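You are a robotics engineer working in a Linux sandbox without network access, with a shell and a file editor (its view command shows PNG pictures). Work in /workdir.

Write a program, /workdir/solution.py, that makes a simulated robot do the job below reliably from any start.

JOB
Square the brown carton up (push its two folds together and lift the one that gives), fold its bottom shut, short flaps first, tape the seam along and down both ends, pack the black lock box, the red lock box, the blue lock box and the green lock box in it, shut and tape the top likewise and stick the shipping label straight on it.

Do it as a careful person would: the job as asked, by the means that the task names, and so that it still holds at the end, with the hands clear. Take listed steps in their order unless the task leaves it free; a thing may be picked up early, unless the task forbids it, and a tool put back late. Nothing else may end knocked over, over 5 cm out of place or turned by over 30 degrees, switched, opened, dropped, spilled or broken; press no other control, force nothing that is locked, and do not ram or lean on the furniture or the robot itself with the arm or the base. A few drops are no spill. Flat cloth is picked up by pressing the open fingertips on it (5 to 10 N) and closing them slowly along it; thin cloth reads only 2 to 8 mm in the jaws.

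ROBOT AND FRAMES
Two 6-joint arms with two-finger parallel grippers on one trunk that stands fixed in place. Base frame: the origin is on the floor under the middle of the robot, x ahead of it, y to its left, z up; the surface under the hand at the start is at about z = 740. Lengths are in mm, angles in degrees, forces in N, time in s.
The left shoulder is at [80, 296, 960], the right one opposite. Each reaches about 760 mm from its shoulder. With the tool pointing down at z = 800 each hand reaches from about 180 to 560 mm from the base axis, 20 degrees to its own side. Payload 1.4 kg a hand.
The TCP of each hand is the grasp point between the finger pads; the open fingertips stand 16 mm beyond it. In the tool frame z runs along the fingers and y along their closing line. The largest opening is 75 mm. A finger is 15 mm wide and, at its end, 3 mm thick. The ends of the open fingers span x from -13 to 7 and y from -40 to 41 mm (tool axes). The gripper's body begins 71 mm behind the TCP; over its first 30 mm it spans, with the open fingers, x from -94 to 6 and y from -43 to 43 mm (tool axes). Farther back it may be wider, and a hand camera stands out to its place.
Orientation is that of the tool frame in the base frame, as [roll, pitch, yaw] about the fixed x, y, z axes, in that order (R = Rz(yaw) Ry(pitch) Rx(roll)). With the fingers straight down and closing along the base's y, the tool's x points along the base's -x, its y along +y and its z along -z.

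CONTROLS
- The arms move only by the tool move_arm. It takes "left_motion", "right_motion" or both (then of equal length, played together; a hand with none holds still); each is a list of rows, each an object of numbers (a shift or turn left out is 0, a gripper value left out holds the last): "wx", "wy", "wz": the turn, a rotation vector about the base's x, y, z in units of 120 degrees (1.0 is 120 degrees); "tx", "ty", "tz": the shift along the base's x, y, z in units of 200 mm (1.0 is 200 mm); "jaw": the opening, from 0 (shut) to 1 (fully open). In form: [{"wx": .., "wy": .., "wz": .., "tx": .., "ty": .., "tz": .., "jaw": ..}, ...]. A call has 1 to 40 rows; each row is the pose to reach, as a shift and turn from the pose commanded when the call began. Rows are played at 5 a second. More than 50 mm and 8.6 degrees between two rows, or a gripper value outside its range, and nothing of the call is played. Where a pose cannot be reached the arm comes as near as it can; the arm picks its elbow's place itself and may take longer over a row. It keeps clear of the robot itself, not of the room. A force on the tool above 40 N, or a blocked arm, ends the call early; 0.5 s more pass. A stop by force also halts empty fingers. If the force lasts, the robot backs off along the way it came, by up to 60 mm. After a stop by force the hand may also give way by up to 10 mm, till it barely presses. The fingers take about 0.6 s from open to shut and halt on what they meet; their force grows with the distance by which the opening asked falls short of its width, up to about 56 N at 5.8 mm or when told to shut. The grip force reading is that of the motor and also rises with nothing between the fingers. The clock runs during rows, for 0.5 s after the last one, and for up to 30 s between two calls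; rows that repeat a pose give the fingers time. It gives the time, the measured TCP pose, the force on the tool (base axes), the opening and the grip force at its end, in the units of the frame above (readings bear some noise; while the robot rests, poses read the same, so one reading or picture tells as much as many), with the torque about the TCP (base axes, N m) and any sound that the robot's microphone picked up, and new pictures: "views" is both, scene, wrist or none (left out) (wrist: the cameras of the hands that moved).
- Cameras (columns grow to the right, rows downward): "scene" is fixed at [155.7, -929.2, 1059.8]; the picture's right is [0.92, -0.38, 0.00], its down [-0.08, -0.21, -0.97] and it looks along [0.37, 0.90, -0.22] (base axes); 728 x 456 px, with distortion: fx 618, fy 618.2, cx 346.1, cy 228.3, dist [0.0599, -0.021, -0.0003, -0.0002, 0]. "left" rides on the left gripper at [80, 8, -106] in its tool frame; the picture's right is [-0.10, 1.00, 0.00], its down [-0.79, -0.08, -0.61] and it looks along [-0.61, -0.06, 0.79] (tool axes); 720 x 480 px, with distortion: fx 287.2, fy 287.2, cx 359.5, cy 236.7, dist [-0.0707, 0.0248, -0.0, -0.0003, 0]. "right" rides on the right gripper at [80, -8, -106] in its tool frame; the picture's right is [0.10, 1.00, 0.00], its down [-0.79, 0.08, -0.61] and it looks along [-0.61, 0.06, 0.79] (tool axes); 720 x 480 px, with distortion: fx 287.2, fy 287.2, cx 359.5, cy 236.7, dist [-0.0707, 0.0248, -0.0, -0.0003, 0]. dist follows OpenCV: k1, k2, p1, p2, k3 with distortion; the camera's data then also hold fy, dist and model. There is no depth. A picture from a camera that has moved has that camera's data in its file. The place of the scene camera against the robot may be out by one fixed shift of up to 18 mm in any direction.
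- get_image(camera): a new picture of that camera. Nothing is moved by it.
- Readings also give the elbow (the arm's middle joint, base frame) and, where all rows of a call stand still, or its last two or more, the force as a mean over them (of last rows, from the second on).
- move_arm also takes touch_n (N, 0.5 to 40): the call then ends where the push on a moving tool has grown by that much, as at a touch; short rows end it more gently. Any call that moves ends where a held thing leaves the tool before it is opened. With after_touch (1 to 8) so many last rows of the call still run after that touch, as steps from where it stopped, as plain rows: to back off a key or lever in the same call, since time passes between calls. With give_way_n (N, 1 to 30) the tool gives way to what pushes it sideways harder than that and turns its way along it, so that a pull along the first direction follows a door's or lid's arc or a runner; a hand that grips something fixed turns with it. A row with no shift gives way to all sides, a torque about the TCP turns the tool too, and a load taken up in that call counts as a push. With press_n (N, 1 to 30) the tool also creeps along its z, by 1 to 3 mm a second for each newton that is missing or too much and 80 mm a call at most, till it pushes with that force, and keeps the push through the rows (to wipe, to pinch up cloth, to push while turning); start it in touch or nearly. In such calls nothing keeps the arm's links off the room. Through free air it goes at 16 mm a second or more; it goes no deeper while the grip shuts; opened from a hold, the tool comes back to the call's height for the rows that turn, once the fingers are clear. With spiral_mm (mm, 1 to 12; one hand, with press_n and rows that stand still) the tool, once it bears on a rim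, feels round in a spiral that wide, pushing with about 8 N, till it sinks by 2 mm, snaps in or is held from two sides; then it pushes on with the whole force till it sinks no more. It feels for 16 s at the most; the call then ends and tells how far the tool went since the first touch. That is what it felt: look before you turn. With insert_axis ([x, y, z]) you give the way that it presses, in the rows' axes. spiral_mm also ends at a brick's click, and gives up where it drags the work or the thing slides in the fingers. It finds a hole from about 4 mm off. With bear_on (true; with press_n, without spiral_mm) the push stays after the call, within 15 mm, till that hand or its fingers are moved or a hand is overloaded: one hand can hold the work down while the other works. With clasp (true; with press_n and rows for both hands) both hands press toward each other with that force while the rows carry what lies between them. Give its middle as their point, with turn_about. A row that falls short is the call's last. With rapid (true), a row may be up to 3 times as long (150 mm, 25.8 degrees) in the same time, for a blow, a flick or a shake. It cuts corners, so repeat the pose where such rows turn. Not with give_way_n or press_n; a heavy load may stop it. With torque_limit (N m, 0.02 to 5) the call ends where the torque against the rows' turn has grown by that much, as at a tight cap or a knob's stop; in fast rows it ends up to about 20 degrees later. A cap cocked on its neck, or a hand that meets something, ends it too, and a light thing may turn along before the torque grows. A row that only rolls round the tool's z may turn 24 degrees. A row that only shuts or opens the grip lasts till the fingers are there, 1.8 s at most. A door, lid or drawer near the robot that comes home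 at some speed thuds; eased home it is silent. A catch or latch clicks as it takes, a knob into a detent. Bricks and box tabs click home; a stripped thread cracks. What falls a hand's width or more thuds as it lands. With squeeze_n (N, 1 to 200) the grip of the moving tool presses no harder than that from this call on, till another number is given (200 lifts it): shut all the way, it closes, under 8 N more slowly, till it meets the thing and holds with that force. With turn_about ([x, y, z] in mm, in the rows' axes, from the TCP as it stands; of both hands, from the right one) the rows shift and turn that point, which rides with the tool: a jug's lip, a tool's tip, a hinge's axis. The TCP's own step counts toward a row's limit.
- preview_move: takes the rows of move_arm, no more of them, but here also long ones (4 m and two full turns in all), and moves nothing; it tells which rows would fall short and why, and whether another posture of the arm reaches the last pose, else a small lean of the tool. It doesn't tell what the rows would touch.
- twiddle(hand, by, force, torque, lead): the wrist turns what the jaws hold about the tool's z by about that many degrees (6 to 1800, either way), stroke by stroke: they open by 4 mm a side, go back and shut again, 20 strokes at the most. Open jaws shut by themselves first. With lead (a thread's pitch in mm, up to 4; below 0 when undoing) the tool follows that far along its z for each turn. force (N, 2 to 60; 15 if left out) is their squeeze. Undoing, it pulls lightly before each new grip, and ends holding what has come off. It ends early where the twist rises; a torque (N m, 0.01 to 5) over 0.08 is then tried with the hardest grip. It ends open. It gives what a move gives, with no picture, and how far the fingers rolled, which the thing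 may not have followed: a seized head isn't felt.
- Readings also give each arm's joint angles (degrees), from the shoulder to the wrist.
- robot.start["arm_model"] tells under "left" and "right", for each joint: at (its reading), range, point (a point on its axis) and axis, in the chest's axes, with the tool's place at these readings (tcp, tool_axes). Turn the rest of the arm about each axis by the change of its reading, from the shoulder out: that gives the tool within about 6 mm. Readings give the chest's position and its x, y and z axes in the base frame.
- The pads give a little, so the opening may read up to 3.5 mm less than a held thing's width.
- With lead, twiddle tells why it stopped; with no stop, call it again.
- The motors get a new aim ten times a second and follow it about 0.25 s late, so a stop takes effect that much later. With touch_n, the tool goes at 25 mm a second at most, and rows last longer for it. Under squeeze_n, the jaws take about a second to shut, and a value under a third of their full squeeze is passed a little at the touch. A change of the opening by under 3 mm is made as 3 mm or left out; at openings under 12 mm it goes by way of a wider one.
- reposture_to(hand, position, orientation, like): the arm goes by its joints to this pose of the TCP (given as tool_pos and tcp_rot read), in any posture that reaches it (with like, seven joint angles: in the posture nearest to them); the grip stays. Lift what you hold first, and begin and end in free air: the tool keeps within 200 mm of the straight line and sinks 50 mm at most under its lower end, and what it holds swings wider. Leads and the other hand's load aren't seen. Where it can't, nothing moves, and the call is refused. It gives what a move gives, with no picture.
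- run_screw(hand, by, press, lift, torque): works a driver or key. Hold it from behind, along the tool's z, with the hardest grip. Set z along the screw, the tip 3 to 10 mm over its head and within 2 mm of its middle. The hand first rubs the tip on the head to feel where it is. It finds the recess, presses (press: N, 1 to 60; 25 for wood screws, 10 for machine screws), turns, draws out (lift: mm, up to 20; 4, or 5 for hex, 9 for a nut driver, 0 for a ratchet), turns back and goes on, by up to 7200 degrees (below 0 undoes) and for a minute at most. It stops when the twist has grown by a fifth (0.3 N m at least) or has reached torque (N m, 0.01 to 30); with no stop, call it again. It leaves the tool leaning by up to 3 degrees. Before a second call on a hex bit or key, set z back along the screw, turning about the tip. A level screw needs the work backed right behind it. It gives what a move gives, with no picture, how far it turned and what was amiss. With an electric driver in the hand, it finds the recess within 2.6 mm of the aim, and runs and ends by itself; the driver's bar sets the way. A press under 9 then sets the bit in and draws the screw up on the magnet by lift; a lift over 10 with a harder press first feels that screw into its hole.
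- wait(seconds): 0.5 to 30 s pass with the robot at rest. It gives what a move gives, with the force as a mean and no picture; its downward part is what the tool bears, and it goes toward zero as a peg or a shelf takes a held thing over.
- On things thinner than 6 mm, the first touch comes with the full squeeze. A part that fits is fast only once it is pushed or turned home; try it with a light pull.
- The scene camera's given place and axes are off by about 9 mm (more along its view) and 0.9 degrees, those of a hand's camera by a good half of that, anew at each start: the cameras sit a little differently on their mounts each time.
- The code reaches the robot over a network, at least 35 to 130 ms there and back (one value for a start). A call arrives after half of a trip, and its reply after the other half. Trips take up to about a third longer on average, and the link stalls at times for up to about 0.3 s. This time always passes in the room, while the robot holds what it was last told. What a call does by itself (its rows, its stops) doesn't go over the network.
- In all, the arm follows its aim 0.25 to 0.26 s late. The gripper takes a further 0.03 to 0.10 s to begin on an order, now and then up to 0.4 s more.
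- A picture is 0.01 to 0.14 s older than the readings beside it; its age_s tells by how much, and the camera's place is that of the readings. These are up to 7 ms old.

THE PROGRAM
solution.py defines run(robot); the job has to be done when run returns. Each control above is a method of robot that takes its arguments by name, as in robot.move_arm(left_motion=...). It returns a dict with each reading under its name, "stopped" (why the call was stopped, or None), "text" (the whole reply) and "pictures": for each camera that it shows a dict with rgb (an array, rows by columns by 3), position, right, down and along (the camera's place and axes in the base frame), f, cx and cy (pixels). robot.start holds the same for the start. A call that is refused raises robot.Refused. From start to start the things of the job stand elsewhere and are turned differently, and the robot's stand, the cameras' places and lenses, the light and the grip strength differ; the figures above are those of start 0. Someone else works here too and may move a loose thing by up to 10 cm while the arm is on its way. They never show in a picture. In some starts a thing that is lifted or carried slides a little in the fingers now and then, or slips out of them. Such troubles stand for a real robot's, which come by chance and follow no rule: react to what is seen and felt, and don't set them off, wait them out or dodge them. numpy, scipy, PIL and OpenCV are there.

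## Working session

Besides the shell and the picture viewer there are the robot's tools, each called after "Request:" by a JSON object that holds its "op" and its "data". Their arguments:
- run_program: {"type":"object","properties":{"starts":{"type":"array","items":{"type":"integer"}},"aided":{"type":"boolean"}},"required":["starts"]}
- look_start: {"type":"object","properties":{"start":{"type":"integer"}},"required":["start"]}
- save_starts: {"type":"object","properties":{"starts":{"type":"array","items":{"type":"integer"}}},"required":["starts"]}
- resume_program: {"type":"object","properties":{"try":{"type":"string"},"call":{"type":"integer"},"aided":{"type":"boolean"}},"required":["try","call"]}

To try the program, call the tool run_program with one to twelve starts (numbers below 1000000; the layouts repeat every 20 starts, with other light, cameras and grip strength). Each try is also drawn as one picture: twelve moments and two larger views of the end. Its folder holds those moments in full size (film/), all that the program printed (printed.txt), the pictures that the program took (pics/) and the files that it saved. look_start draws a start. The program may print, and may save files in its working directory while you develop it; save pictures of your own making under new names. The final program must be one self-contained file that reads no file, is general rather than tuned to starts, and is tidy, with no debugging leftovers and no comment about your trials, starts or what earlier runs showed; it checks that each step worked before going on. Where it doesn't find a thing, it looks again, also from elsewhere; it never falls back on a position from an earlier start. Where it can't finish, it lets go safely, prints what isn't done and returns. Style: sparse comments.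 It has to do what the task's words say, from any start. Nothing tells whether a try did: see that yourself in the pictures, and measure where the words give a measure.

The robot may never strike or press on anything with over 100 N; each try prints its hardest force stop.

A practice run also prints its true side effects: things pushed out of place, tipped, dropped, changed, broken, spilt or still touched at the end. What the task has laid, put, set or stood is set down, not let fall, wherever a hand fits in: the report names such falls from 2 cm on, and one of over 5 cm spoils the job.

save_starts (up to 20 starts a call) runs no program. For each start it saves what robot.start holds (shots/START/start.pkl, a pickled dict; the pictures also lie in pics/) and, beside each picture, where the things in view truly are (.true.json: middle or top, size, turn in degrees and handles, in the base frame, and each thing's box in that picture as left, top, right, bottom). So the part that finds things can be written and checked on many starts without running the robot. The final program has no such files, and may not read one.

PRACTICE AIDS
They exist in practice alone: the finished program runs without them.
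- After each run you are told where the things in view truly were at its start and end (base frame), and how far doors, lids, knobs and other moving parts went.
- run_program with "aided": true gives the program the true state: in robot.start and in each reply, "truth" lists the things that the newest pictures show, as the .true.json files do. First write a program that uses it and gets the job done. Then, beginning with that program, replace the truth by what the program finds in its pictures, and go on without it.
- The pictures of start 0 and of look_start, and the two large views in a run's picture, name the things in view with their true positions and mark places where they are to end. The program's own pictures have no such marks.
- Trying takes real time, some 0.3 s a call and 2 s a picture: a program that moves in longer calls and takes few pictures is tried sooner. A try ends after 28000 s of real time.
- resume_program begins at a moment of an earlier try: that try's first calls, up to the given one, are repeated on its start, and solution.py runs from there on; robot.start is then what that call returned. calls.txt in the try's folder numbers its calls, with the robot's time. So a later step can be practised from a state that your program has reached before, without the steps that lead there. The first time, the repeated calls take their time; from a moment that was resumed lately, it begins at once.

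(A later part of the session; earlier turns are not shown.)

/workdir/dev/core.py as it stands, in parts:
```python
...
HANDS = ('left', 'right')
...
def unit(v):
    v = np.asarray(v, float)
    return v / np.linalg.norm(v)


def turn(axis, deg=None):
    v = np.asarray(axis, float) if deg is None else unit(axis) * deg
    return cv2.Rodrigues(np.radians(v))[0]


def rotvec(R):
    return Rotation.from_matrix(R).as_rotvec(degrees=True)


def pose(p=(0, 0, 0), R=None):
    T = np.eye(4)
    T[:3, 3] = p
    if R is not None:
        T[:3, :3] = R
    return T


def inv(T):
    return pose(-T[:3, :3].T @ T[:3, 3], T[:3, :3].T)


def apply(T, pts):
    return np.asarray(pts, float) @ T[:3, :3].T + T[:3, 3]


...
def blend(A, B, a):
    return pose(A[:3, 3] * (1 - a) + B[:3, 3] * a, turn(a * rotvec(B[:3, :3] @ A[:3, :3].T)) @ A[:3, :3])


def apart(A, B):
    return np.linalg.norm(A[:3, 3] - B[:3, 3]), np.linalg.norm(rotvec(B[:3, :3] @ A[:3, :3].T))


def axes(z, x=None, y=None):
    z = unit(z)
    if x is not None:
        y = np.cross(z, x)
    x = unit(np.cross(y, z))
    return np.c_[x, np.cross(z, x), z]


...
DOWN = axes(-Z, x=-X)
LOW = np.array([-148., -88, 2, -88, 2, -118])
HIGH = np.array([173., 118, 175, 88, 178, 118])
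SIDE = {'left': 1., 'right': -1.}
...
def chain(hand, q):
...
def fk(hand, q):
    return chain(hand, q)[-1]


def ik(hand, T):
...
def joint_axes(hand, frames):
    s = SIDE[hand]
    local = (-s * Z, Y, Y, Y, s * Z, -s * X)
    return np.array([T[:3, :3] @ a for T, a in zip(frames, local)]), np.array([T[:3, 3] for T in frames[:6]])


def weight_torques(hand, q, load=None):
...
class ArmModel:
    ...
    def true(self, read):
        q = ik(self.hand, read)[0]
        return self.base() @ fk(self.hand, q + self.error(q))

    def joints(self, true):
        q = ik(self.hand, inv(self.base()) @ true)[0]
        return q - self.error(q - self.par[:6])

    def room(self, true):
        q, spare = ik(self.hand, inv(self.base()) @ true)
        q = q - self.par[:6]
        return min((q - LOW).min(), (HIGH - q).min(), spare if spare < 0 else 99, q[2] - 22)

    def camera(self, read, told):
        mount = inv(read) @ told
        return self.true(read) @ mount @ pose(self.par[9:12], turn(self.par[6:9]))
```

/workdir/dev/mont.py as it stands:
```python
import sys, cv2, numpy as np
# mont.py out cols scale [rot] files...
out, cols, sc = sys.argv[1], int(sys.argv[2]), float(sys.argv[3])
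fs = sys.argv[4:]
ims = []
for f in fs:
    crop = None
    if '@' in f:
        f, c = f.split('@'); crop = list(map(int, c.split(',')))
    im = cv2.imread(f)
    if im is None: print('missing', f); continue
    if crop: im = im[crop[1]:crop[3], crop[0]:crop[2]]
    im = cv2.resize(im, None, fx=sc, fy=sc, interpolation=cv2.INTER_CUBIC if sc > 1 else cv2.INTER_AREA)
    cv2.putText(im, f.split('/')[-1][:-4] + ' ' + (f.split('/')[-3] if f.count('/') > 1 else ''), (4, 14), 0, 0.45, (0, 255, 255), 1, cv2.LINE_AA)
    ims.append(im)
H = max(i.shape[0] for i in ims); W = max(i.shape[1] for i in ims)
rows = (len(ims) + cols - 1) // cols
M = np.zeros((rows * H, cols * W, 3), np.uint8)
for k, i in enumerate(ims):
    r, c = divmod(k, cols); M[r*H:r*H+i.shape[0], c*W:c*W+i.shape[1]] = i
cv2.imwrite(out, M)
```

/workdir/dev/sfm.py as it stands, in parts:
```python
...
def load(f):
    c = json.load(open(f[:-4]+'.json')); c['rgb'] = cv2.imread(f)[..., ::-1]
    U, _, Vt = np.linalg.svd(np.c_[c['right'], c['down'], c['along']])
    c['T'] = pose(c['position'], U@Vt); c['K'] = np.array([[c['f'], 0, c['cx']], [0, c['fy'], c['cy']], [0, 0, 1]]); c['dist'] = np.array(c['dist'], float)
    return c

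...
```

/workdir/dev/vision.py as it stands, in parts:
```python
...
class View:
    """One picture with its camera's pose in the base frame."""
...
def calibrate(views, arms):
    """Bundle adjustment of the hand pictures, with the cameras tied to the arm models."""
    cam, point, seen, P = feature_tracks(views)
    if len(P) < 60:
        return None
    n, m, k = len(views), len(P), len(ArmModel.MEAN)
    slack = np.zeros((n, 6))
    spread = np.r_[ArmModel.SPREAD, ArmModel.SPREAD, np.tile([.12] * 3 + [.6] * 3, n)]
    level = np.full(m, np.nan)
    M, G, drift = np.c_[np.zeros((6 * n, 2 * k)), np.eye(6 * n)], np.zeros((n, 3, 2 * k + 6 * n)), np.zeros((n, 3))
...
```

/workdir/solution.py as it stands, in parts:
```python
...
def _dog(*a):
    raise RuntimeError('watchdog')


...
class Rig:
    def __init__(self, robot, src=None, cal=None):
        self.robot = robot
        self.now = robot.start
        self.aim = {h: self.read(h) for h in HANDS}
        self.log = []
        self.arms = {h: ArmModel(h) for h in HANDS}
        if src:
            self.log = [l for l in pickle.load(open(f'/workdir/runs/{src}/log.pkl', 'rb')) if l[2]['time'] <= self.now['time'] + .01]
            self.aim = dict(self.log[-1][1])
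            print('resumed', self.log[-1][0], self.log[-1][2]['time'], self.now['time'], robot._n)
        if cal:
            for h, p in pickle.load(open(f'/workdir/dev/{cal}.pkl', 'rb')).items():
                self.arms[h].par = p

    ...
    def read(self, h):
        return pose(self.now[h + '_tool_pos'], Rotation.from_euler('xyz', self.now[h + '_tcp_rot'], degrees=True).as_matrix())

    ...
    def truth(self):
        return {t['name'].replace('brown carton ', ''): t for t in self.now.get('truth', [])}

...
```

```bash
cd /workdir/dev; cat > motion.py <<'E'


STIFFNESS = np.array([80., 80, 80, 10, 10, 10])
STICTION = np.array([.25, .7, .6, .65, .6, .45])
TIP = np.array([-1.5, 0, 16.5])


class Failed(Exception):
    pass


def facing(yaw=0, tilt=0, side=0, roll=0):
    """Tool axes: fingers down, tilted forward, swung to the left, rolled, and all that turned about the vertical."""
    return turn(Z, yaw) @ turn(X, side) @ turn(Y, -tilt) @ DOWN @ turn(Z, roll)


def tip_at(p, R, point=TIP):
    return pose(np.asarray(p, float) - R @ point, R)


class Arm(ArmModel):
    """An arm's wanted joints, with the leads that make up for joint friction and for the force to be exerted."""

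    def __init__(self, hand, read):
        super().__init__(hand)
        self.read = self.aim = read
        self.q = ik(hand, read)[0]
        self.lead, self.push, self.point = np.zeros(6), np.zeros(3), TIP
        self.width = 75.

    @property
    def now(self):
        return self.true(self.read)

    @property
    def goal(self):
        return self.true(fk(self.hand, self.q))

    @property
    def tip(self):
        return apply(self.now, TIP)

    def lever(self, q, point):
        frames = chain(self.hand, q)
        A, O = joint_axes(self.hand, frames)
        return np.cross(A, apply(frames[6], point) - O) / 1000

    def borne(self, q):
        return weight_torques(self.hand, q) - weight_torques(self.hand, q, self.load)

    def step(self, q, push):
        self.lead = np.clip(self.lead + 2 * (q - self.q), -np.maximum(.8 * STICTION, -self.lead), np.maximum(.8 * STICTION, self.lead))
        self.q, self.push = q, push
        torque = self.lever(q, self.point) @ push + self.borne(q)
        return fk(self.hand, np.clip(q + self.lead + np.degrees(torque / STIFFNESS), LOW, HIGH))

    def exerted(self):
        """The force on the surroundings, from how far the joints trail their aim."""
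        q = ik(self.hand, self.read)[0]
        torque = STIFFNESS * np.radians(ik(self.hand, self.aim)[0] - q - self.lead) - self.borne(q)
        w = 1 / (STIFFNESS * np.radians(STICTION))
        return np.linalg.lstsq(self.lever(q, self.point) * w[:, None], torque * w, rcond=None)[0]

    def rest(self):
        self.aim, self.q = self.read, ik(self.hand, self.read)[0]
        self.lead, self.push = np.zeros(6), np.zeros(3)

    def line(self, goals, speed, spin):
        out, A = [], self.goal
        for B in goals:
            d, a = apart(A, B)
            n = int(np.ceil(5 * max(d / speed, a / spin, 1e-3)))
            out += [blend(A, B, (i + 1) / n) for i in range(n)]
            A = B
        if min(self.room(T) for T in out) < 0:
            raise Failed(f'the {self.hand} hand cannot reach {min(out, key=self.room)[:3, 3].round()}')
        return [self.joints(T) for T in out]

    def swing(self, goals, speed, spin):
        out, a = [], self.q
        for B in goals:
            if self.room(B) < 0:
                raise Failed(f'the {self.hand} hand cannot reach {B[:3, 3].round()}')
            b = self.joints(B)
            P = [fk(self.hand, a + (b - a) * s) for s in np.linspace(0, 1, 11)]
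            n = int(np.ceil(50 * max(np.max([apart(*p) for p in zip(P, P[1:])], 0) / [speed, spin]) + 1e-3))
            out += [a + (b - a) * (i + 1) / n for i in range(n)]
            a = b
        return out


class Body:
    """Both arms, moved in the true base frame."""

    def __init__(self, robot):
        self.robot, self.reply = robot, robot.start
        self.arms = {h: Arm(h, self.reading(h)) for h in HANDS}
        self.left, self.right = self.arms['left'], self.arms['right']

    def reading(self, h):
        return pose(self.reply[h + '_tool_pos'], Rotation.from_euler('xyz', self.reply[h + '_tcp_rot'], degrees=True).as_matrix())

    def take(self, reply):
        self.reply = reply
        for h, arm in self.arms.items():
            arm.read, arm.width = self.reading(h), reply[h + '_gripper_width']

    def view(self, h):
        arm = self.arms[h]
        view = View(self.reply['pictures'][h], h, arm.read, arm.width)
        view.T = arm.camera(view.read, view.told)
        return view

    def play(self, paths, jaw=None, push=None, hold=0, views=None, **options):
        n = max(len(p) for p in paths.values())
        aims = {}
        for h, path in paths.items():
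            arm = self.arms[h]
            before, after = arm.push, np.asarray((push or {}).get(h, arm.push), float)
            aims[h] = [arm.step(path[min(i, len(path) - 1)], before + (after - before) * min(1, (i + 1) / n)) for i in range(n + hold)]
        rows, last = [], {h: self.arms[h].aim for h in paths}
        for i in range(n + hold):
            parts = int(max(max(np.array(apart(last[h], aims[h][i])) / [49, 8.4]) for h in paths)) + 1
            rows += [{h: blend(last[h], aims[h][i], (k + 1) / parts) for h in paths} for k in range(parts)]
            last = rows[-1]
        for k in range(0, len(rows), 40):
            args = dict(options, views=views) if views and k + 40 >= len(rows) else dict(options)
            for h in paths:
                arm, args[h + '_motion'] = self.arms[h], []
                A = arm.aim
                for row in rows[k:k + 40]:
                    arm.aim = T = row[h]
                    v = np.r_[rotvec(T[:3, :3] @ A[:3, :3].T) / 120, (T[:3, 3] - A[:3, 3]) / 200]
                    args[h + '_motion'].append(dict(zip(('wx', 'wy', 'wz', 'tx', 'ty', 'tz'), map(float, v))))
                    if h in (jaw or {}):
                        args[h + '_motion'][-1]['jaw'] = float(np.clip(jaw[h] / 75, 0, 1))
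            self.take(self.robot.move_arm(**args))
            short = self.reply['stopped'] or any('out of reach' in key for key in self.reply)
            if short or 'press_n' in options:
                for h in paths:
                    self.arms[h].rest()
            if short:
                return False
        return True

    def go(self, left=None, right=None, speed=200., spin=40., joints=False, **options):
        goals = {h: g if isinstance(g, list) else [g] for h, g in zip(HANDS, (left, right)) if g is not None}
        return self.play({h: (Arm.swing if joints else Arm.line)(self.arms[h], g, speed, spin) for h, g in goals.items()}, **options)

    def stay(self, *hands, **options):
        return self.play({h: [self.arms[h].q] for h in hands}, **options)

    def settle(self, *hands, within=.8, tries=3, **options):
        """In free air: leads the joints on until the tool is where it is wanted."""
        for attempt in range(tries):
            off = [h for h in hands if np.linalg.norm(apply(self.arms[h].now, self.arms[h].point)
                                                      - apply(self.arms[h].goal, self.arms[h].point)) > within]
            if not off:
                break
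            for h in off:
                arm = self.arms[h]
                e = arm.q - ik(h, arm.read)[0]
                back = (e * arm.lead < 0) & (np.abs(e) > .012 * STIFFNESS ** -.5 * 9)
                arm.lead = np.where(back, .7 * STICTION * np.sign(e), np.clip(arm.lead + e * (e * arm.lead >= 0), -3 * STICTION, 3 * STICTION))
            self.stay(*off, hold=1)
        if options:
            self.stay(*hands, **options)
E
cat > rig.py <<'E'


import pickle, time, copy, threading, os
np.set_printoptions(precision=1, suppress=True, linewidth=200)
_out = open('out.txt', 'a', buffering=1)
_print = print
LIMIT = [400]


def _watch():
    while time.process_time() < LIMIT[0]:
        time.sleep(5)
    _print('watchdog', flush=True)
    os._exit(3)


threading.Thread(target=_watch, daemon=True).start()


def print(*a, **k):
    _print(*a, file=_out)


class Dev:
    """Logging and resuming."""
    quiet = False

    def resume(self, src=None, cal=None):
        self.log, self.shots = [], {}
        if src and os.path.exists(f'/workdir/runs/{src}/log2.pkl'):
            self.log = [l for l in pickle.load(open(f'/workdir/runs/{src}/log2.pkl', 'rb')) if l['reply']['time'] <= self.reply['time'] + .01]
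            for h in HANDS:
                self.arms[h].__dict__.update(copy.deepcopy(self.log[-1]['arms'][h]))
            self.__dict__.update(copy.deepcopy(self.log[-1].get('memo', {})))
            self.count = self.log[-1]['n']
        elif src:
            old = [l for l in pickle.load(open(f'/workdir/runs/{src}/log.pkl', 'rb')) if l[2]['time'] <= self.reply['time'] + .01]
            self.count = old[-1][0]
            for h in HANDS:
                arm = self.arms[h]
                arm.aim = old[-1][1][h]
                arm.lead = ik(h, arm.aim)[0] - arm.q
        else:
            self.count = 0
        if cal:
            for h, p in pickle.load(open(f'/workdir/dev/{cal}.pkl', 'rb')).items():
                self.arms[h].par = p
        Body.take(self, self.reply)
        self.t0 = time.time()
        print('resumed', self.count, self.reply['time'])
        return self

    def take(self, reply):
        before = {h: self.arms[h].read for h in HANDS}
        Body.take(self, reply)
        self.count += 1
        extra = [k + ': ' + str(v) for k, v in reply.items() if v and not any(s in k for s in (
            'tool_pos', 'tcp_rot', 'force', 'torque', 'width', 'joint', 'elbow', 'chest', 'text', 'time', 'truth', 'pictures'))]
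        s = f"#{self.count} t={reply['time']} ({time.time() - self.t0:.0f})"
        for h, a in self.arms.items():
            if apart(before[h], a.read)[0] > .25 or np.any(a.push):
                p = apply(a.now, a.point)
                s += f" | {h[0]} {p} err {p - apply(a.goal, a.point)} F {a.exerted()} w {a.width}"
        if not self.quiet or extra:
            print(s, *extra)
        memo = {k: v for k, v in self.__dict__.items() if k in getattr(self, 'MEMO', ())}
        self.log.append({'n': self.count, 'arms': {h: copy.deepcopy(a.__dict__) for h, a in self.arms.items()}, 'memo': copy.deepcopy(memo),
                         'reply': {k: v for k, v in reply.items() if k not in ('pictures', 'text')}})
        for h in reply.get('pictures') or {}:
            if h in HANDS:
                self.shots[self.count, h] = {k: v for k, v in self.view(h).__dict__.items() if k not in ('rgb', 'free')} | {'width': self.arms[h].width}
                cv2.imwrite(f'c{self.count:03d}_{h}.png', reply['pictures'][h]['rgb'][..., 2::-1])
            else:
                cv2.imwrite(f'c{self.count:03d}_{h}.png', reply['pictures'][h]['rgb'][..., 2::-1])

    def save(self):
        pickle.dump(self.log, open('log2.pkl', 'wb'))
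        pickle.dump(self.shots, open('shots.pkl', 'wb'))

    def truth(self):
        return {t['name'].replace('brown carton ', ''): t for t in self.reply.get('truth', [])}

    def state(self):
        T = self.truth()
        c = T.get('brown carton')
        print('    ', c and (c['centre'], c['yaw'], c['tilt']), {k.replace(' flap', ''): t['now'] for k, t in sorted(T.items()) if 'now' in t})


def looking(hand, eye, at, up=None):
    """Tool pose that puts the camera at eye, looking at a point, with the picture's top toward up."""
    s = SIDE[hand]
    mount = pose([80, 8 * s, -106], axes([-.61, -.06 * s, .79], x=[-.1 * s, 1, 0]))
    d = unit(np.subtract(at, eye))
    up = np.array([60, 300 * s, 0]) - np.multiply(eye, [1, 1, 0]) - 300 * Z if up is None else np.asarray(up, float)
    return pose(eye, axes(d, y=-up)) @ inv(mount)


class Rig(Dev, Body):
    pass


def run(robot):
    g = Rig(robot).resume(*SRC)
    try:
        main(g)
    except Failed as e:
        print('FAILED', e)
    finally:
        g.save()
E
cat > build.sh <<'E'
#!/bin/bash
cd /workdir/dev; cat core.py vision.py motion.py rig.py "$@" > ../solution.py; python3 -m py_compile ../solution.py
E
cat > last.sh <<'E'
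#!/bin/bash
# last.sh cols scale cam [crop]: montage of the last run's pictures and its log
cd /workdir; R=$(ls -dt runs/*/ | head -1); echo $R; cat $R/out.txt | cut -c1-250; tail -n 8 $R/printed.txt | cut -c1-300
F=$(ls $R/c[0-9]*${3:-}.png 2>/dev/null | sed "s/\$/${4:-}/"); [ -n "$F" ] && python3 dev/mont.py v/m.png ${1:-3} ${2:-0.66} $F; true
E
cat > e2.py <<'E'


SRC = ('004_start1', 'cal1')


def main(g):
    G = pose([391, -359, 740], turn(Z, 5))
    C = pose([470, -23, 740], turn(Z, 8))
    P = lambda T, *p: apply(T, p)
    R = [looking('right', P(G, 0, 0, 260), P(G, 30, 0, 30)),
         looking('right', P(G, 90, 0, 200), P(G, 125, 0, 30)),
         pose([560, -430, 850], facing(10, 25, 0)),
         pose([520, -300, 860], facing(-50, 25, 0)),
         pose([600, -330, 900], facing(0, 75, 0)),
         pose([610, -380, 900], facing(-20, 60, 0)),
         tip_at(P(C, -120, -110, 25), facing(8, 25, 0))]
    L = [tip_at([560, 240, 860], facing(-10, 35, 0)),
         tip_at([570, 240, 830], facing(-10, 55, 0)),
         tip_at([560, 240, 900], facing(-10, 35, 0)),
         tip_at(P(C, -120, -30, 25), facing(8, 25, 0)),
         tip_at(P(C, -90, -40, 25), facing(8, 0, 0)),
         tip_at(P(C, -40, 100, 40), facing(8, 10, 0)),
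         tip_at(P(C, -40, 140, 140), facing(8, 10, 0))]
    for l, r in zip(L, R):
        print(g.left.room(l), g.right.room(r), r[:3, 3])
        g.go(left=l, right=r, joints=True, hold=1, jaw={'left': 75, 'right': 75})
        g.settle('left', 'right', views='wrist')
E
./build.sh e2.py; cd /workdir; python3 - <<'E'
import os; os.chdir('/tmp')
exec(open('/workdir/solution.py').read())
par=pickle.load(open('/workdir/dev/cal1.pkl','rb'))
class G:
    left=Arm('left',pose([300,200,950],DOWN)); right=Arm('right',pose([300,-200,950],DOWN))
    left.par=par['left']; right.par=par['right']
    def go(s,left,right,**k): _print(round(s.left.room(left)),round(s.right.room(right)),left[:3,3],right[:3,3], right[:3,2])
    def settle(s,*a,**k): pass
main(G())
os._exit(0)
E
```

```text
(no output)
```

```bash
cd /workdir; cat > dev/dry.py <<'E'
# dry run of an experiment against a perfect robot: prints reach failures
import os, sys
os.makedirs('/tmp/dry', exist_ok=True); os.chdir('/tmp/dry')
open('out.txt','w').close()
exec(open('/workdir/solution.py').read())
class Fake:
    Refused = Exception
    def __init__(s):
        src = SRC[0]; n = int(sys.argv[1])
        if os.path.exists(f'/workdir/runs/{src}/log2.pkl'):
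            l = [l for l in pickle.load(open(f'/workdir/runs/{src}/log2.pkl','rb')) if l['n']==n][0]; s.start = dict(l['reply']); s.aim = {h: l['arms'][h]['aim'] for h in HANDS}
        else:
            l = [l for l in pickle.load(open(f'/workdir/runs/{src}/log.pkl','rb')) if l[0]==n][0]; s.start = dict(l[2]); s.aim = dict(l[1])
        s.r = dict(s.start)
    def move_arm(s, **a):
        r = dict(s.r); r.pop('pictures', None)
        for h in HANDS:
            if h+'_motion' in a:
                row = a[h+'_motion'][-1]; A = s.aim[h]
                s.aim[h] = pose(A[:3,3]+200*np.array([row['tx'],row['ty'],row['tz']]), turn(120*np.array([row['wx'],row['wy'],row['wz']]))@A[:3,:3])
                T = fk(h, G[0].arms[h].q)
                r[h+'_tool_pos'] = T[:3,3]; r[h+'_tcp_rot'] = Rotation.from_matrix(T[:3,:3]).as_euler('xyz', degrees=True)
                n = len(a[h+'_motion'])
        r['time'] = round(r['time']+n*.2+.6,1); r['stopped']=None
        s.r = r
        return r
G=[None]
g = G[0] = Rig(Fake()).resume(*SRC)
try: main(g)
except Failed as e: print('FAILED', e)
except Exception as e:
    import traceback; print(traceback.format_exc()[-600:])
L=open('out.txt').read().splitlines()
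_print('\n'.join(l[:170] for l in (L if len(sys.argv)>2 else [l for l in L if not l.startswith(('#','     '))][-25:]+L[-2:])), flush=True)
os._exit(0)
E
python3 dev/dry.py 9
```

```text
resumed 9 23.9
68.61750267197431 -15.24550711737649 [ 406.7 -357.1  867.9]
FAILED the right hand cannot reach [ 407. -357.  868.]
68.61750267197431 -15.24550711737649 [ 406.7 -357.1  867.9]
FAILED the right hand cannot reach [ 407. -357.  868.]
```

```bash
cd /workdir; python3 - <<'E'
s=open('dev/e2.py').read()
s=s.replace("looking('right', P(G, 0, 0, 260), P(G, 30, 0, 30))","pose(P(G, 30, 0, 160), facing(5, -8))").replace("looking('right', P(G, 90, 0, 200), P(G, 125, 0, 30))","pose(P(G, 130, 0, 90), facing(5, 0))")
s=s.replace("        print(g.left.room(l), g.right.room(r), r[:3, 3])\n","")
open('dev/e2.py','w').write(s)
E
dev/build.sh e2.py; python3 dev/dry.py 9 v
```

```text
resumed 9 23.9
Traceback (most recent call last):
  File "/workdir/dev/dry.py", line 29, in <module>
    try: main(g)
         ~~~~^^^
  File "<string>", line 660, in main
  File "<string>", line 507, in go
  File "<string>", line 496, in play
  File "<string>", line 583, in take
ValueError: The truth value of an array with more than one element is ambiguous. Use a.any() or a.all()
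```

```bash
cd /workdir; sed -i "s/r\[h+'_tool_pos'\] = T\[:3,3\]; r\[h+'_tcp_rot'\] = Rotation.from_matrix(T\[:3,:3\]).as_euler('xyz', degrees=True)/r[h+'_tool_pos'] = list(T[:3,3]); r[h+'_tcp_rot'] = list(Rotation.from_matrix(T[:3,:3]).as_euler('xyz', degrees=True))/" dev/dry.py; python3 dev/dry.py 9
```

```text
resumed 9 23.9
#22 t=45.1 (0) | l [410.9 110.1 880. ] err [ 0.  0. -0.] F [ 0. -0. -0.] w 0.0 | r [ 366.4 -148.7  765. ] err [0. 0. 0.] F [ 0.  0. -0.] w 0.0
#23 t=45.9 (0)
```

Request:
{"op": "resume_program", "data": {"try": "004_start1", "call": 9}}

```text
start 1: the program ran to its end; ended at 67 s after 35 calls; force stops 0; side effects: none; picture: runs/007_start1/film.png
truly, at the start (base frame, mm): brown carton middle [470.0, -23.0, 742.0], turned -82.0 degrees; black lock box middle [268.0, 166.0, 758.0], turned -104.0 degrees; brown carton inside top [430.0, -29.0, 818.0], turned -82.0 degrees; red lock box middle [314.0, 290.0, 758.0], turned 99.0 degrees; blue lock box middle [472.0, 174.0, 758.0], turned 136.0 degrees; green lock box middle [455.0, 325.0, 758.0], turned 154.0 degrees; shipping label middle [630.0, 228.0, 815.0], turned -102.0 degrees; brown carton left bottom flap middle [385.0, 0.0, 748.0], turned to 0.0 degrees (shut 90.0, open 0.0); brown carton front bottom flap middle [387.0, -35.0, 742.0], turned to 0.0 degrees (shut 90.0, open 0.0); brown carton left wall middle [465.0, 12.0, 748.0], turned to 2.0 degrees (shut 90.0, open 0.0); brown carton back bottom flap middle [409.0, -183.0, 751.0], turned to 0.0 degrees (shut 90.0, open 0.0); brown carton back wall middle [492.0, -171.0, 751.0], turned to 178.0 degrees (shut 90.0, open 0.0); brown carton left top flap middle [544.0, 23.0, 748.0], turned to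 0.0 degrees (shut 90.0, open 0.0); brown carton front top flap middle [553.0, -11.0, 742.0], turned to 0.0 degrees (shut 90.0, open 0.0); brown carton back top flap middle [574.0, -159.0, 751.0], turned to 0.0 degrees (shut 90.0, open 0.0); blue tape gun middle [391.0, -359.0, 769.0], turned 5.0 degrees
truly, at the end (base frame, mm): brown carton middle [470.0, -23.0, 742.0], turned -82.0 degrees; black lock box middle [268.0, 166.0, 758.0], turned -104.0 degrees; brown carton inside top [430.0, -29.0, 818.0], turned -82.0 degrees; red lock box middle [314.0, 290.0, 758.0], turned 99.0 degrees; blue lock box middle [472.0, 174.0, 758.0], turned 136.0 degrees; green lock box middle [455.0, 325.0, 758.0], turned 154.0 degrees; shipping label middle [630.0, 228.0, 815.0], turned -102.0 degrees; brown carton back bottom flap middle [409.0, -183.0, 751.0], turned to 0.0 degrees (shut 90.0, open 0.0); brown carton right bottom flap middle [418.0, -218.0, 744.0], turned to -0.0 degrees (shut 90.0, open 0.0); brown carton front bottom flap middle [387.0, -35.0, 742.0], turned to 0.0 degrees (shut 90.0, open 0.0); brown carton back wall middle [492.0, -171.0, 751.0], turned to 178.0 degrees (shut 90.0, open 0.0); brown carton left bottom flap middle [385.0, 0.0, 748.0], turned to 0.0 degrees (shut 90.0, open 0.0); brown carton left wall middle [465.0, 12.0, 748.0], turned to 2.0 degrees (shut 90.0, open 0.0); blue tape gun middle [391.0, -359.0, 769.0], turned 5.0 degrees; brown carton back top flap middle [574.0, -159.0, 751.0], turned to 0.0 degrees (shut 90.0, open 0.0); brown carton left top flap middle [544.0, 23.0, 748.0], turned to 0.0 degrees (shut 90.0, open 0.0)
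truly, parts that move: brown carton left bottom flap turns from 90 (shut) to 0 (open) degrees: 0 at the start, 0 to 0 on the way, 0 at the end; brown carton front bottom flap turns from 90 (shut) to 0 (open) degrees: 0 at the start, 0 to 0 on the way, 0 at the end; brown carton left wall turns from 90 (shut) to 0 (open) degrees: 2 at the start, 2 to 2 on the way, 2 at the end; brown carton back bottom flap turns from 90 (shut) to 0 (open) degrees: 0 at the start, 0 to 0 on the way, 0 at the end; brown carton back wall turns from 90 (shut) to 0 (open) degrees: 178 at the start, 178 to 178 on the way, 178 at the end; brown carton left top flap turns from 90 (shut) to 0 (open) degrees: 0 at the start, 0 to 0 on the way, 0 at the end; brown carton front top flap turns from 90 (shut) to 0 (open) degrees: 0 at the start, 0 to 0 on the way, 0 at the end; brown carton back top flap turns from 90 (shut) to 0 (open) degrees: 0 at the start, 0 to 0 on the way, 0 at the end
```

```bash
cd /workdir; dev/last.sh 2 1 right
```

```text
runs/007_start1/
resumed 9 23.9
#10 t=26.1 (2) | l [560.2 242.3 860.4] err [0.3 2.3 0.5] F [ 1.1 -0.5 -0.9] w 74.9 | r [ 420.9 -356.   884.5] err [0.8 0.5 1. ] F [-0.2 -0.1 -0.7] w 74.6
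#11 t=27.1 (3) | l [566.2 239.2 863.5] err [ 6.3 -0.8  3.5] F [-0.4  0.  -0.1] w 74.9 | r [ 419.2 -356.3  882.7] err [-0.8  0.2 -0.8] F [ 0.2 -0.   0.3] w 74.6
#12 t=28.1 (5) | l [557.6 240.8 856.2] err [-2.3  0.8 -3.8] F [-0.3  0.   0.8] w 74.9 | r [ 419.7 -356.4  883.2] err [-0.4  0.  -0.3] F [0.  0.1 0.1] w 74.6
#13 t=29.1 (6) | l [561.5 240.  860.6] err [1.6 0.  0.6] F [ 0.  -0.  -0.1] w 74.9
#14 t=29.9 (8)
#15 t=31.6 (9) | l [570.8 238.3 829.6] err [ 0.8 -1.7 -0.3] F [-0.5  0.3  0.9] w 74.9 | r [ 524.1 -345.3  814.8] err [2.1 2.2 1.3] F [-0.1 -0.4 -0.8] w 74.6
#16 t=32.6 (10) | l [568.7 240.3 829.9] err [-1.2  0.3 -0.1] F [ 1.  -0.2 -0.8] w 74.9 | r [ 523.8 -347.5  815. ] err [ 1.8 -0.   1.5] F [-0.1 -0.1 -0.7] w 74.6
#17 t=33.6 (12) | l [571.7 239.1 831.9] err [ 1.7 -0.9  1.9] F [-1.1  0.2  0.4] w 74.9 | r [ 517.6 -347.4  806.7] err [-4.3  0.2 -6.8] F [0.1 0.1 3. ] w 74.6
#18 t=34.6 (13) | l [570.3 240.  830.8] err [ 0.3 -0.   0.8] F [ 0.4 -0.  -0.4] w 74.9 | r [ 518.4 -345.7  809.6] err [-3.6  1.8 -3.9] F [ 0.2 -0.2  1.4] w 74.6
#19 t=35.4 (14)
#20 t=37.0 (16) | l [560.  241.5 896.9] err [ 0.1  1.5 -3. ] F [-0.4 -0.1  0.8] w 74.9 | r [ 566.6 -429.3  831. ] err [-1.6 -0.8 -4.7] F [0.6 0.  0.4] w 74.6
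#21 t=38.0 (17) | l [560.5 240.2 898.4] err [ 0.5  0.2 -1.6] F [-0.6  0.   0.7] w 74.9 | r [ 568.1 -427.1  833.9] err [-0.1  1.5 -1.8] F [-0.4 -0.1  0.7] w 74.6
#22 t=39.0 (19) | l [559.1 240.2 898.8] err [-0.8  0.1 -1.2] F [0.1 0.  0.1] w 74.9 | r [ 567.3 -429.1  838.2] err [-0.9 -0.6  2.6] F [ 0.5  0.  -0.9] w 74.6
#23 t=40.0 (20) | l [559.5 239.4 901.3] err [-0.5 -0.6  1.3] F [ 0.3 -0.  -0.4] w 74.9 | r [ 568.2 -427.7  837.1] err [0.  0.8 1.4] F [ 0.2 -0.1 -0.5] w 74.6
#24 t=40.8 (22)
#25 t=44.1 (25) | l [352.1 -70.4 763.6] err [-3.2 -1.1 -1.4] F [-0.2  0.9  1. ] w 74.9 | r [ 525.3 -306.5  841.7] err [ 0.  -0.1 -3.9] F [-0.2  0.1  1. ] w 74.6
#26 t=45.1 (26) | l [356.2 -68.9 764.2] err [ 0.9  0.5 -0.8] F [ 0.  -0.3 -0.3] w 74.9 | r [ 524.1 -306.4  845.1] err [-1.2  0.  -0.5] F [ 0.3 -0.  -0.1] w 74.6
#27 t=46.1 (28) | l [353.9 -67.1 759.6] err [-1.4  2.3 -5.4] F [-0.6  0.4  2.2] w 74.9 | r [ 523.3 -307.   845.2] err [-2.  -0.6 -0.5] F [0.  0.1 0.2] w 74.6
#28 t=47.1 (28) | l [354.5 -68.9 762.5] err [-0.8  0.4 -2.5] F [-0.1  0.1  0.6] w 74.9 | r [ 524.7 -306.1  845.9] err [-0.6  0.3  0.2] F [ 0.  -0.1 -0.1] w 74.6
#29 t=47.9 (30)
#30 t=51.0 (34) | l [387.4 -73.8 767.3] err [1.  1.3 2.3] F [-0.5  0.3  0.1] w 74.9 | r [ 614.6 -330.2  891.8] err [-1.7 -0.2 -5.3] F [-1.1  0.1  0.8] w 74.6
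#31 t=52.0 (35) | l [384.5 -73.8 762.2] err [-2.   1.3 -2.8] F [0.2 0.  0.6] w 74.9 | r [ 615.7 -329.3  896.4] err [-0.6  0.7 -0.7] F [ 0.9 -0.1 -0.4] w 74.6
#32 t=53.0 (36) | l [389.  -78.4 765.4] err [ 2.6 -3.3  0.4] F [-0.6  0.9  1. ] w 74.9 | r [ 615.4 -333.1  896.8] err [-1.  -3.1 -0.4] F [ 2.3  0.3 -0.9] w 74.6
#33 t=54.0 (37) | l [391.8 -77.9 769.9] err [ 5.4 -2.8  4.9] F [-0.9  0.4 -0.7] w 74.9 | r [ 616.2 -330.7  897.4] err [-0.1 -0.7  0.2] F [ 0.2  0.1 -0.2] w 74.6
#34 t=54.8 (39)
#35 t=56.6 (41) | l [414.9  72.  775.4] err [-1.5  1.5 -4.6] F [ 0.1 -0.1  1.4] w 74.9 | r [ 625.3 -385.8  896.9] err [ 1.2 -0.7  3.9] F [-0.1  0.   0.2] w 74.6
#36 t=57.6 (42) | l [416.4  71.4 779.7] err [ 0.   0.9 -0.3] F [-0.2 -0.1  0.3] w 74.9 | r [ 625.1 -385.5  895.2] err [ 1.  -0.4  2.1] F [ 0.6 -0.1 -0.6] w 74.6
#37 t=58.6 (43) | l [416.1  70.  780.5] err [-0.3 -0.5  0.5] F [ 0.1  0.  -0.2] w 74.9 | r [ 622.2 -385.5  890.8] err [-1.9 -0.4 -2.2] F [0.1 0.1 0.1] w 74.6
#38 t=59.6 (44) | l [414.8  70.8 778.3] err [-1.6  0.3 -1.7] F [-0.1  0.1  0.9] w 74.9 | r [ 623.4 -383.   890.1] err [-0.7  2.1 -2.9] F [-0.4 -0.2  0.4] w 74.6
#39 t=60.4 (46) | l [415.1  71.1 778.4] err [-1.3  0.6 -1.5] F [-0.1  0.1  0.8] w 74.9
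#40 t=63.5 (49) | l [411.  110.6 877. ] err [ 0.2  0.5 -3. ] F [-0. -0.  1.] w 74.9 | r [ 364.5 -149.2  763. ] err [-1.9 -0.6 -2. ] F [-0.4 -0.2  1.6] w 74.6
#41 t=64.5 (50) | l [410.1 109.8 880.4] err [-0.8 -0.3  0.5] F [ 0.1  0.  -0.2] w 74.9 | r [ 364.7 -149.8  764.9] err [-1.8 -1.2 -0. ] F [ 0.6  0.3 -1. ] w 74.6
#42 t=65.5 (51) | l [410.3 111.5 879.1] err [-0.6  1.4 -0.9] F [-0.  -0.2  0.4] w 74.9 | r [ 364.2 -148.3  764.2] err [-2.3  0.4 -0.8] F [ 0.2 -0.2  0.2] w 74.6
#43 t=66.5 (52) | l [410.5 109.7 879.4] err [-0.4 -0.4 -0.6] F [-0.1  0.1  0.4] w 74.9 | r [ 366.2 -149.6  764.8] err [-0.3 -0.9 -0.2] F [0.  0.1 0.1] w 74.6
#44 t=67.2 (54)
```

View /workdir/v/m.png

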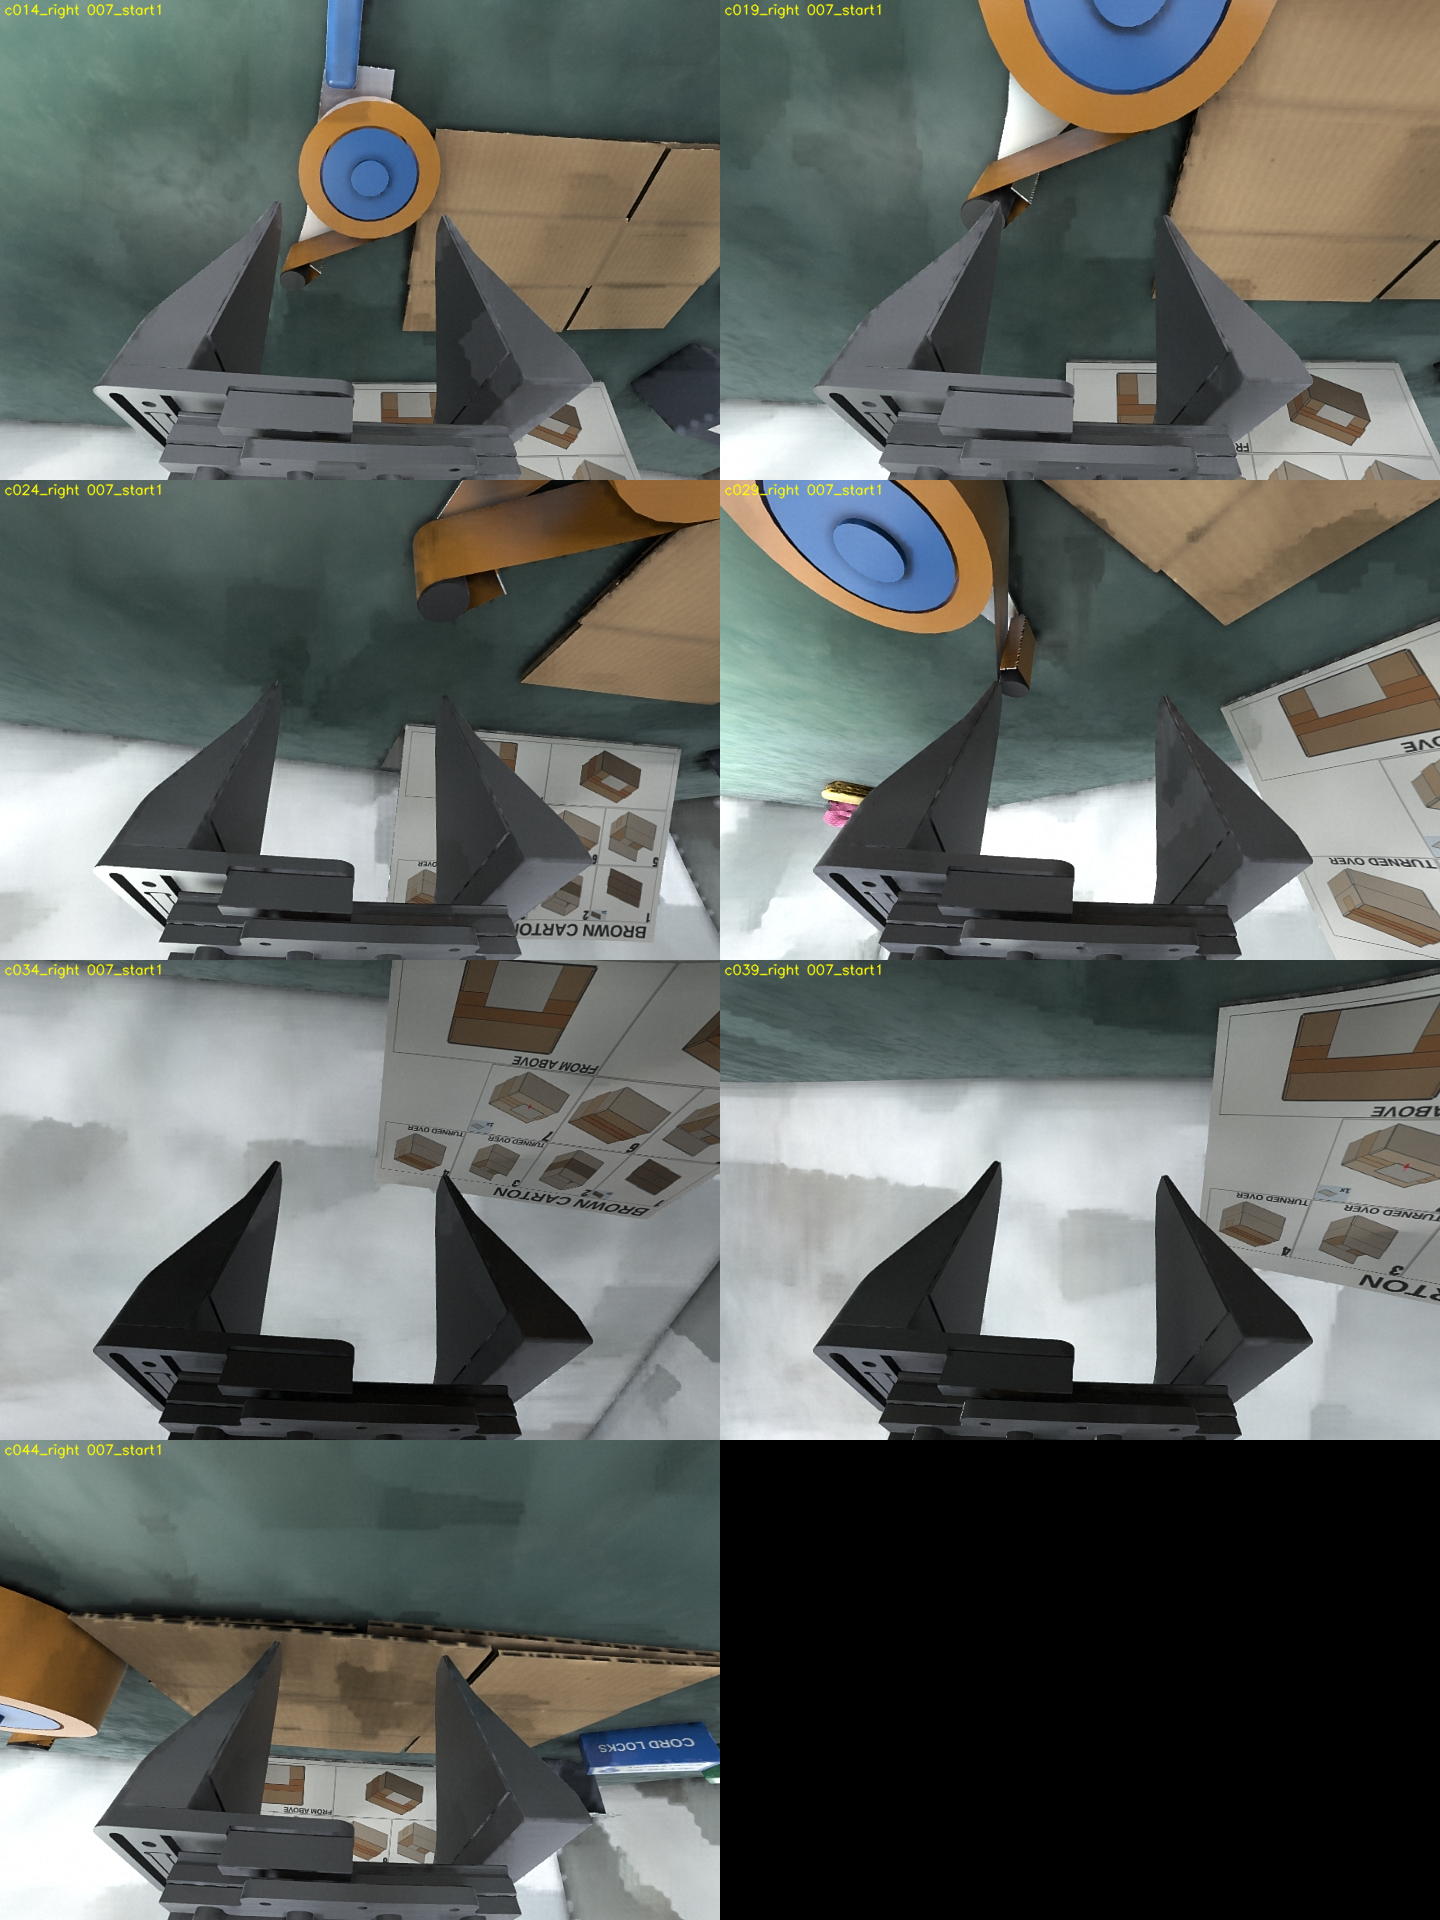

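```bash
cd /workdir; R=runs/007_start1; python3 dev/mont.py v/m.png 2 4 $R/c014_right.png@250,180,410,310 $R/c019_right.png@210,110,370,240 $R/c024_right.png@380,20,540,150 $R/c029_right.png@220,100,380,230; python3 dev/mont.py v/n.png 2 1 $R/c014_left.png $R/c019_left.png $R/c029_left.png $R/c039_left.png
```

```text
(no output)
```

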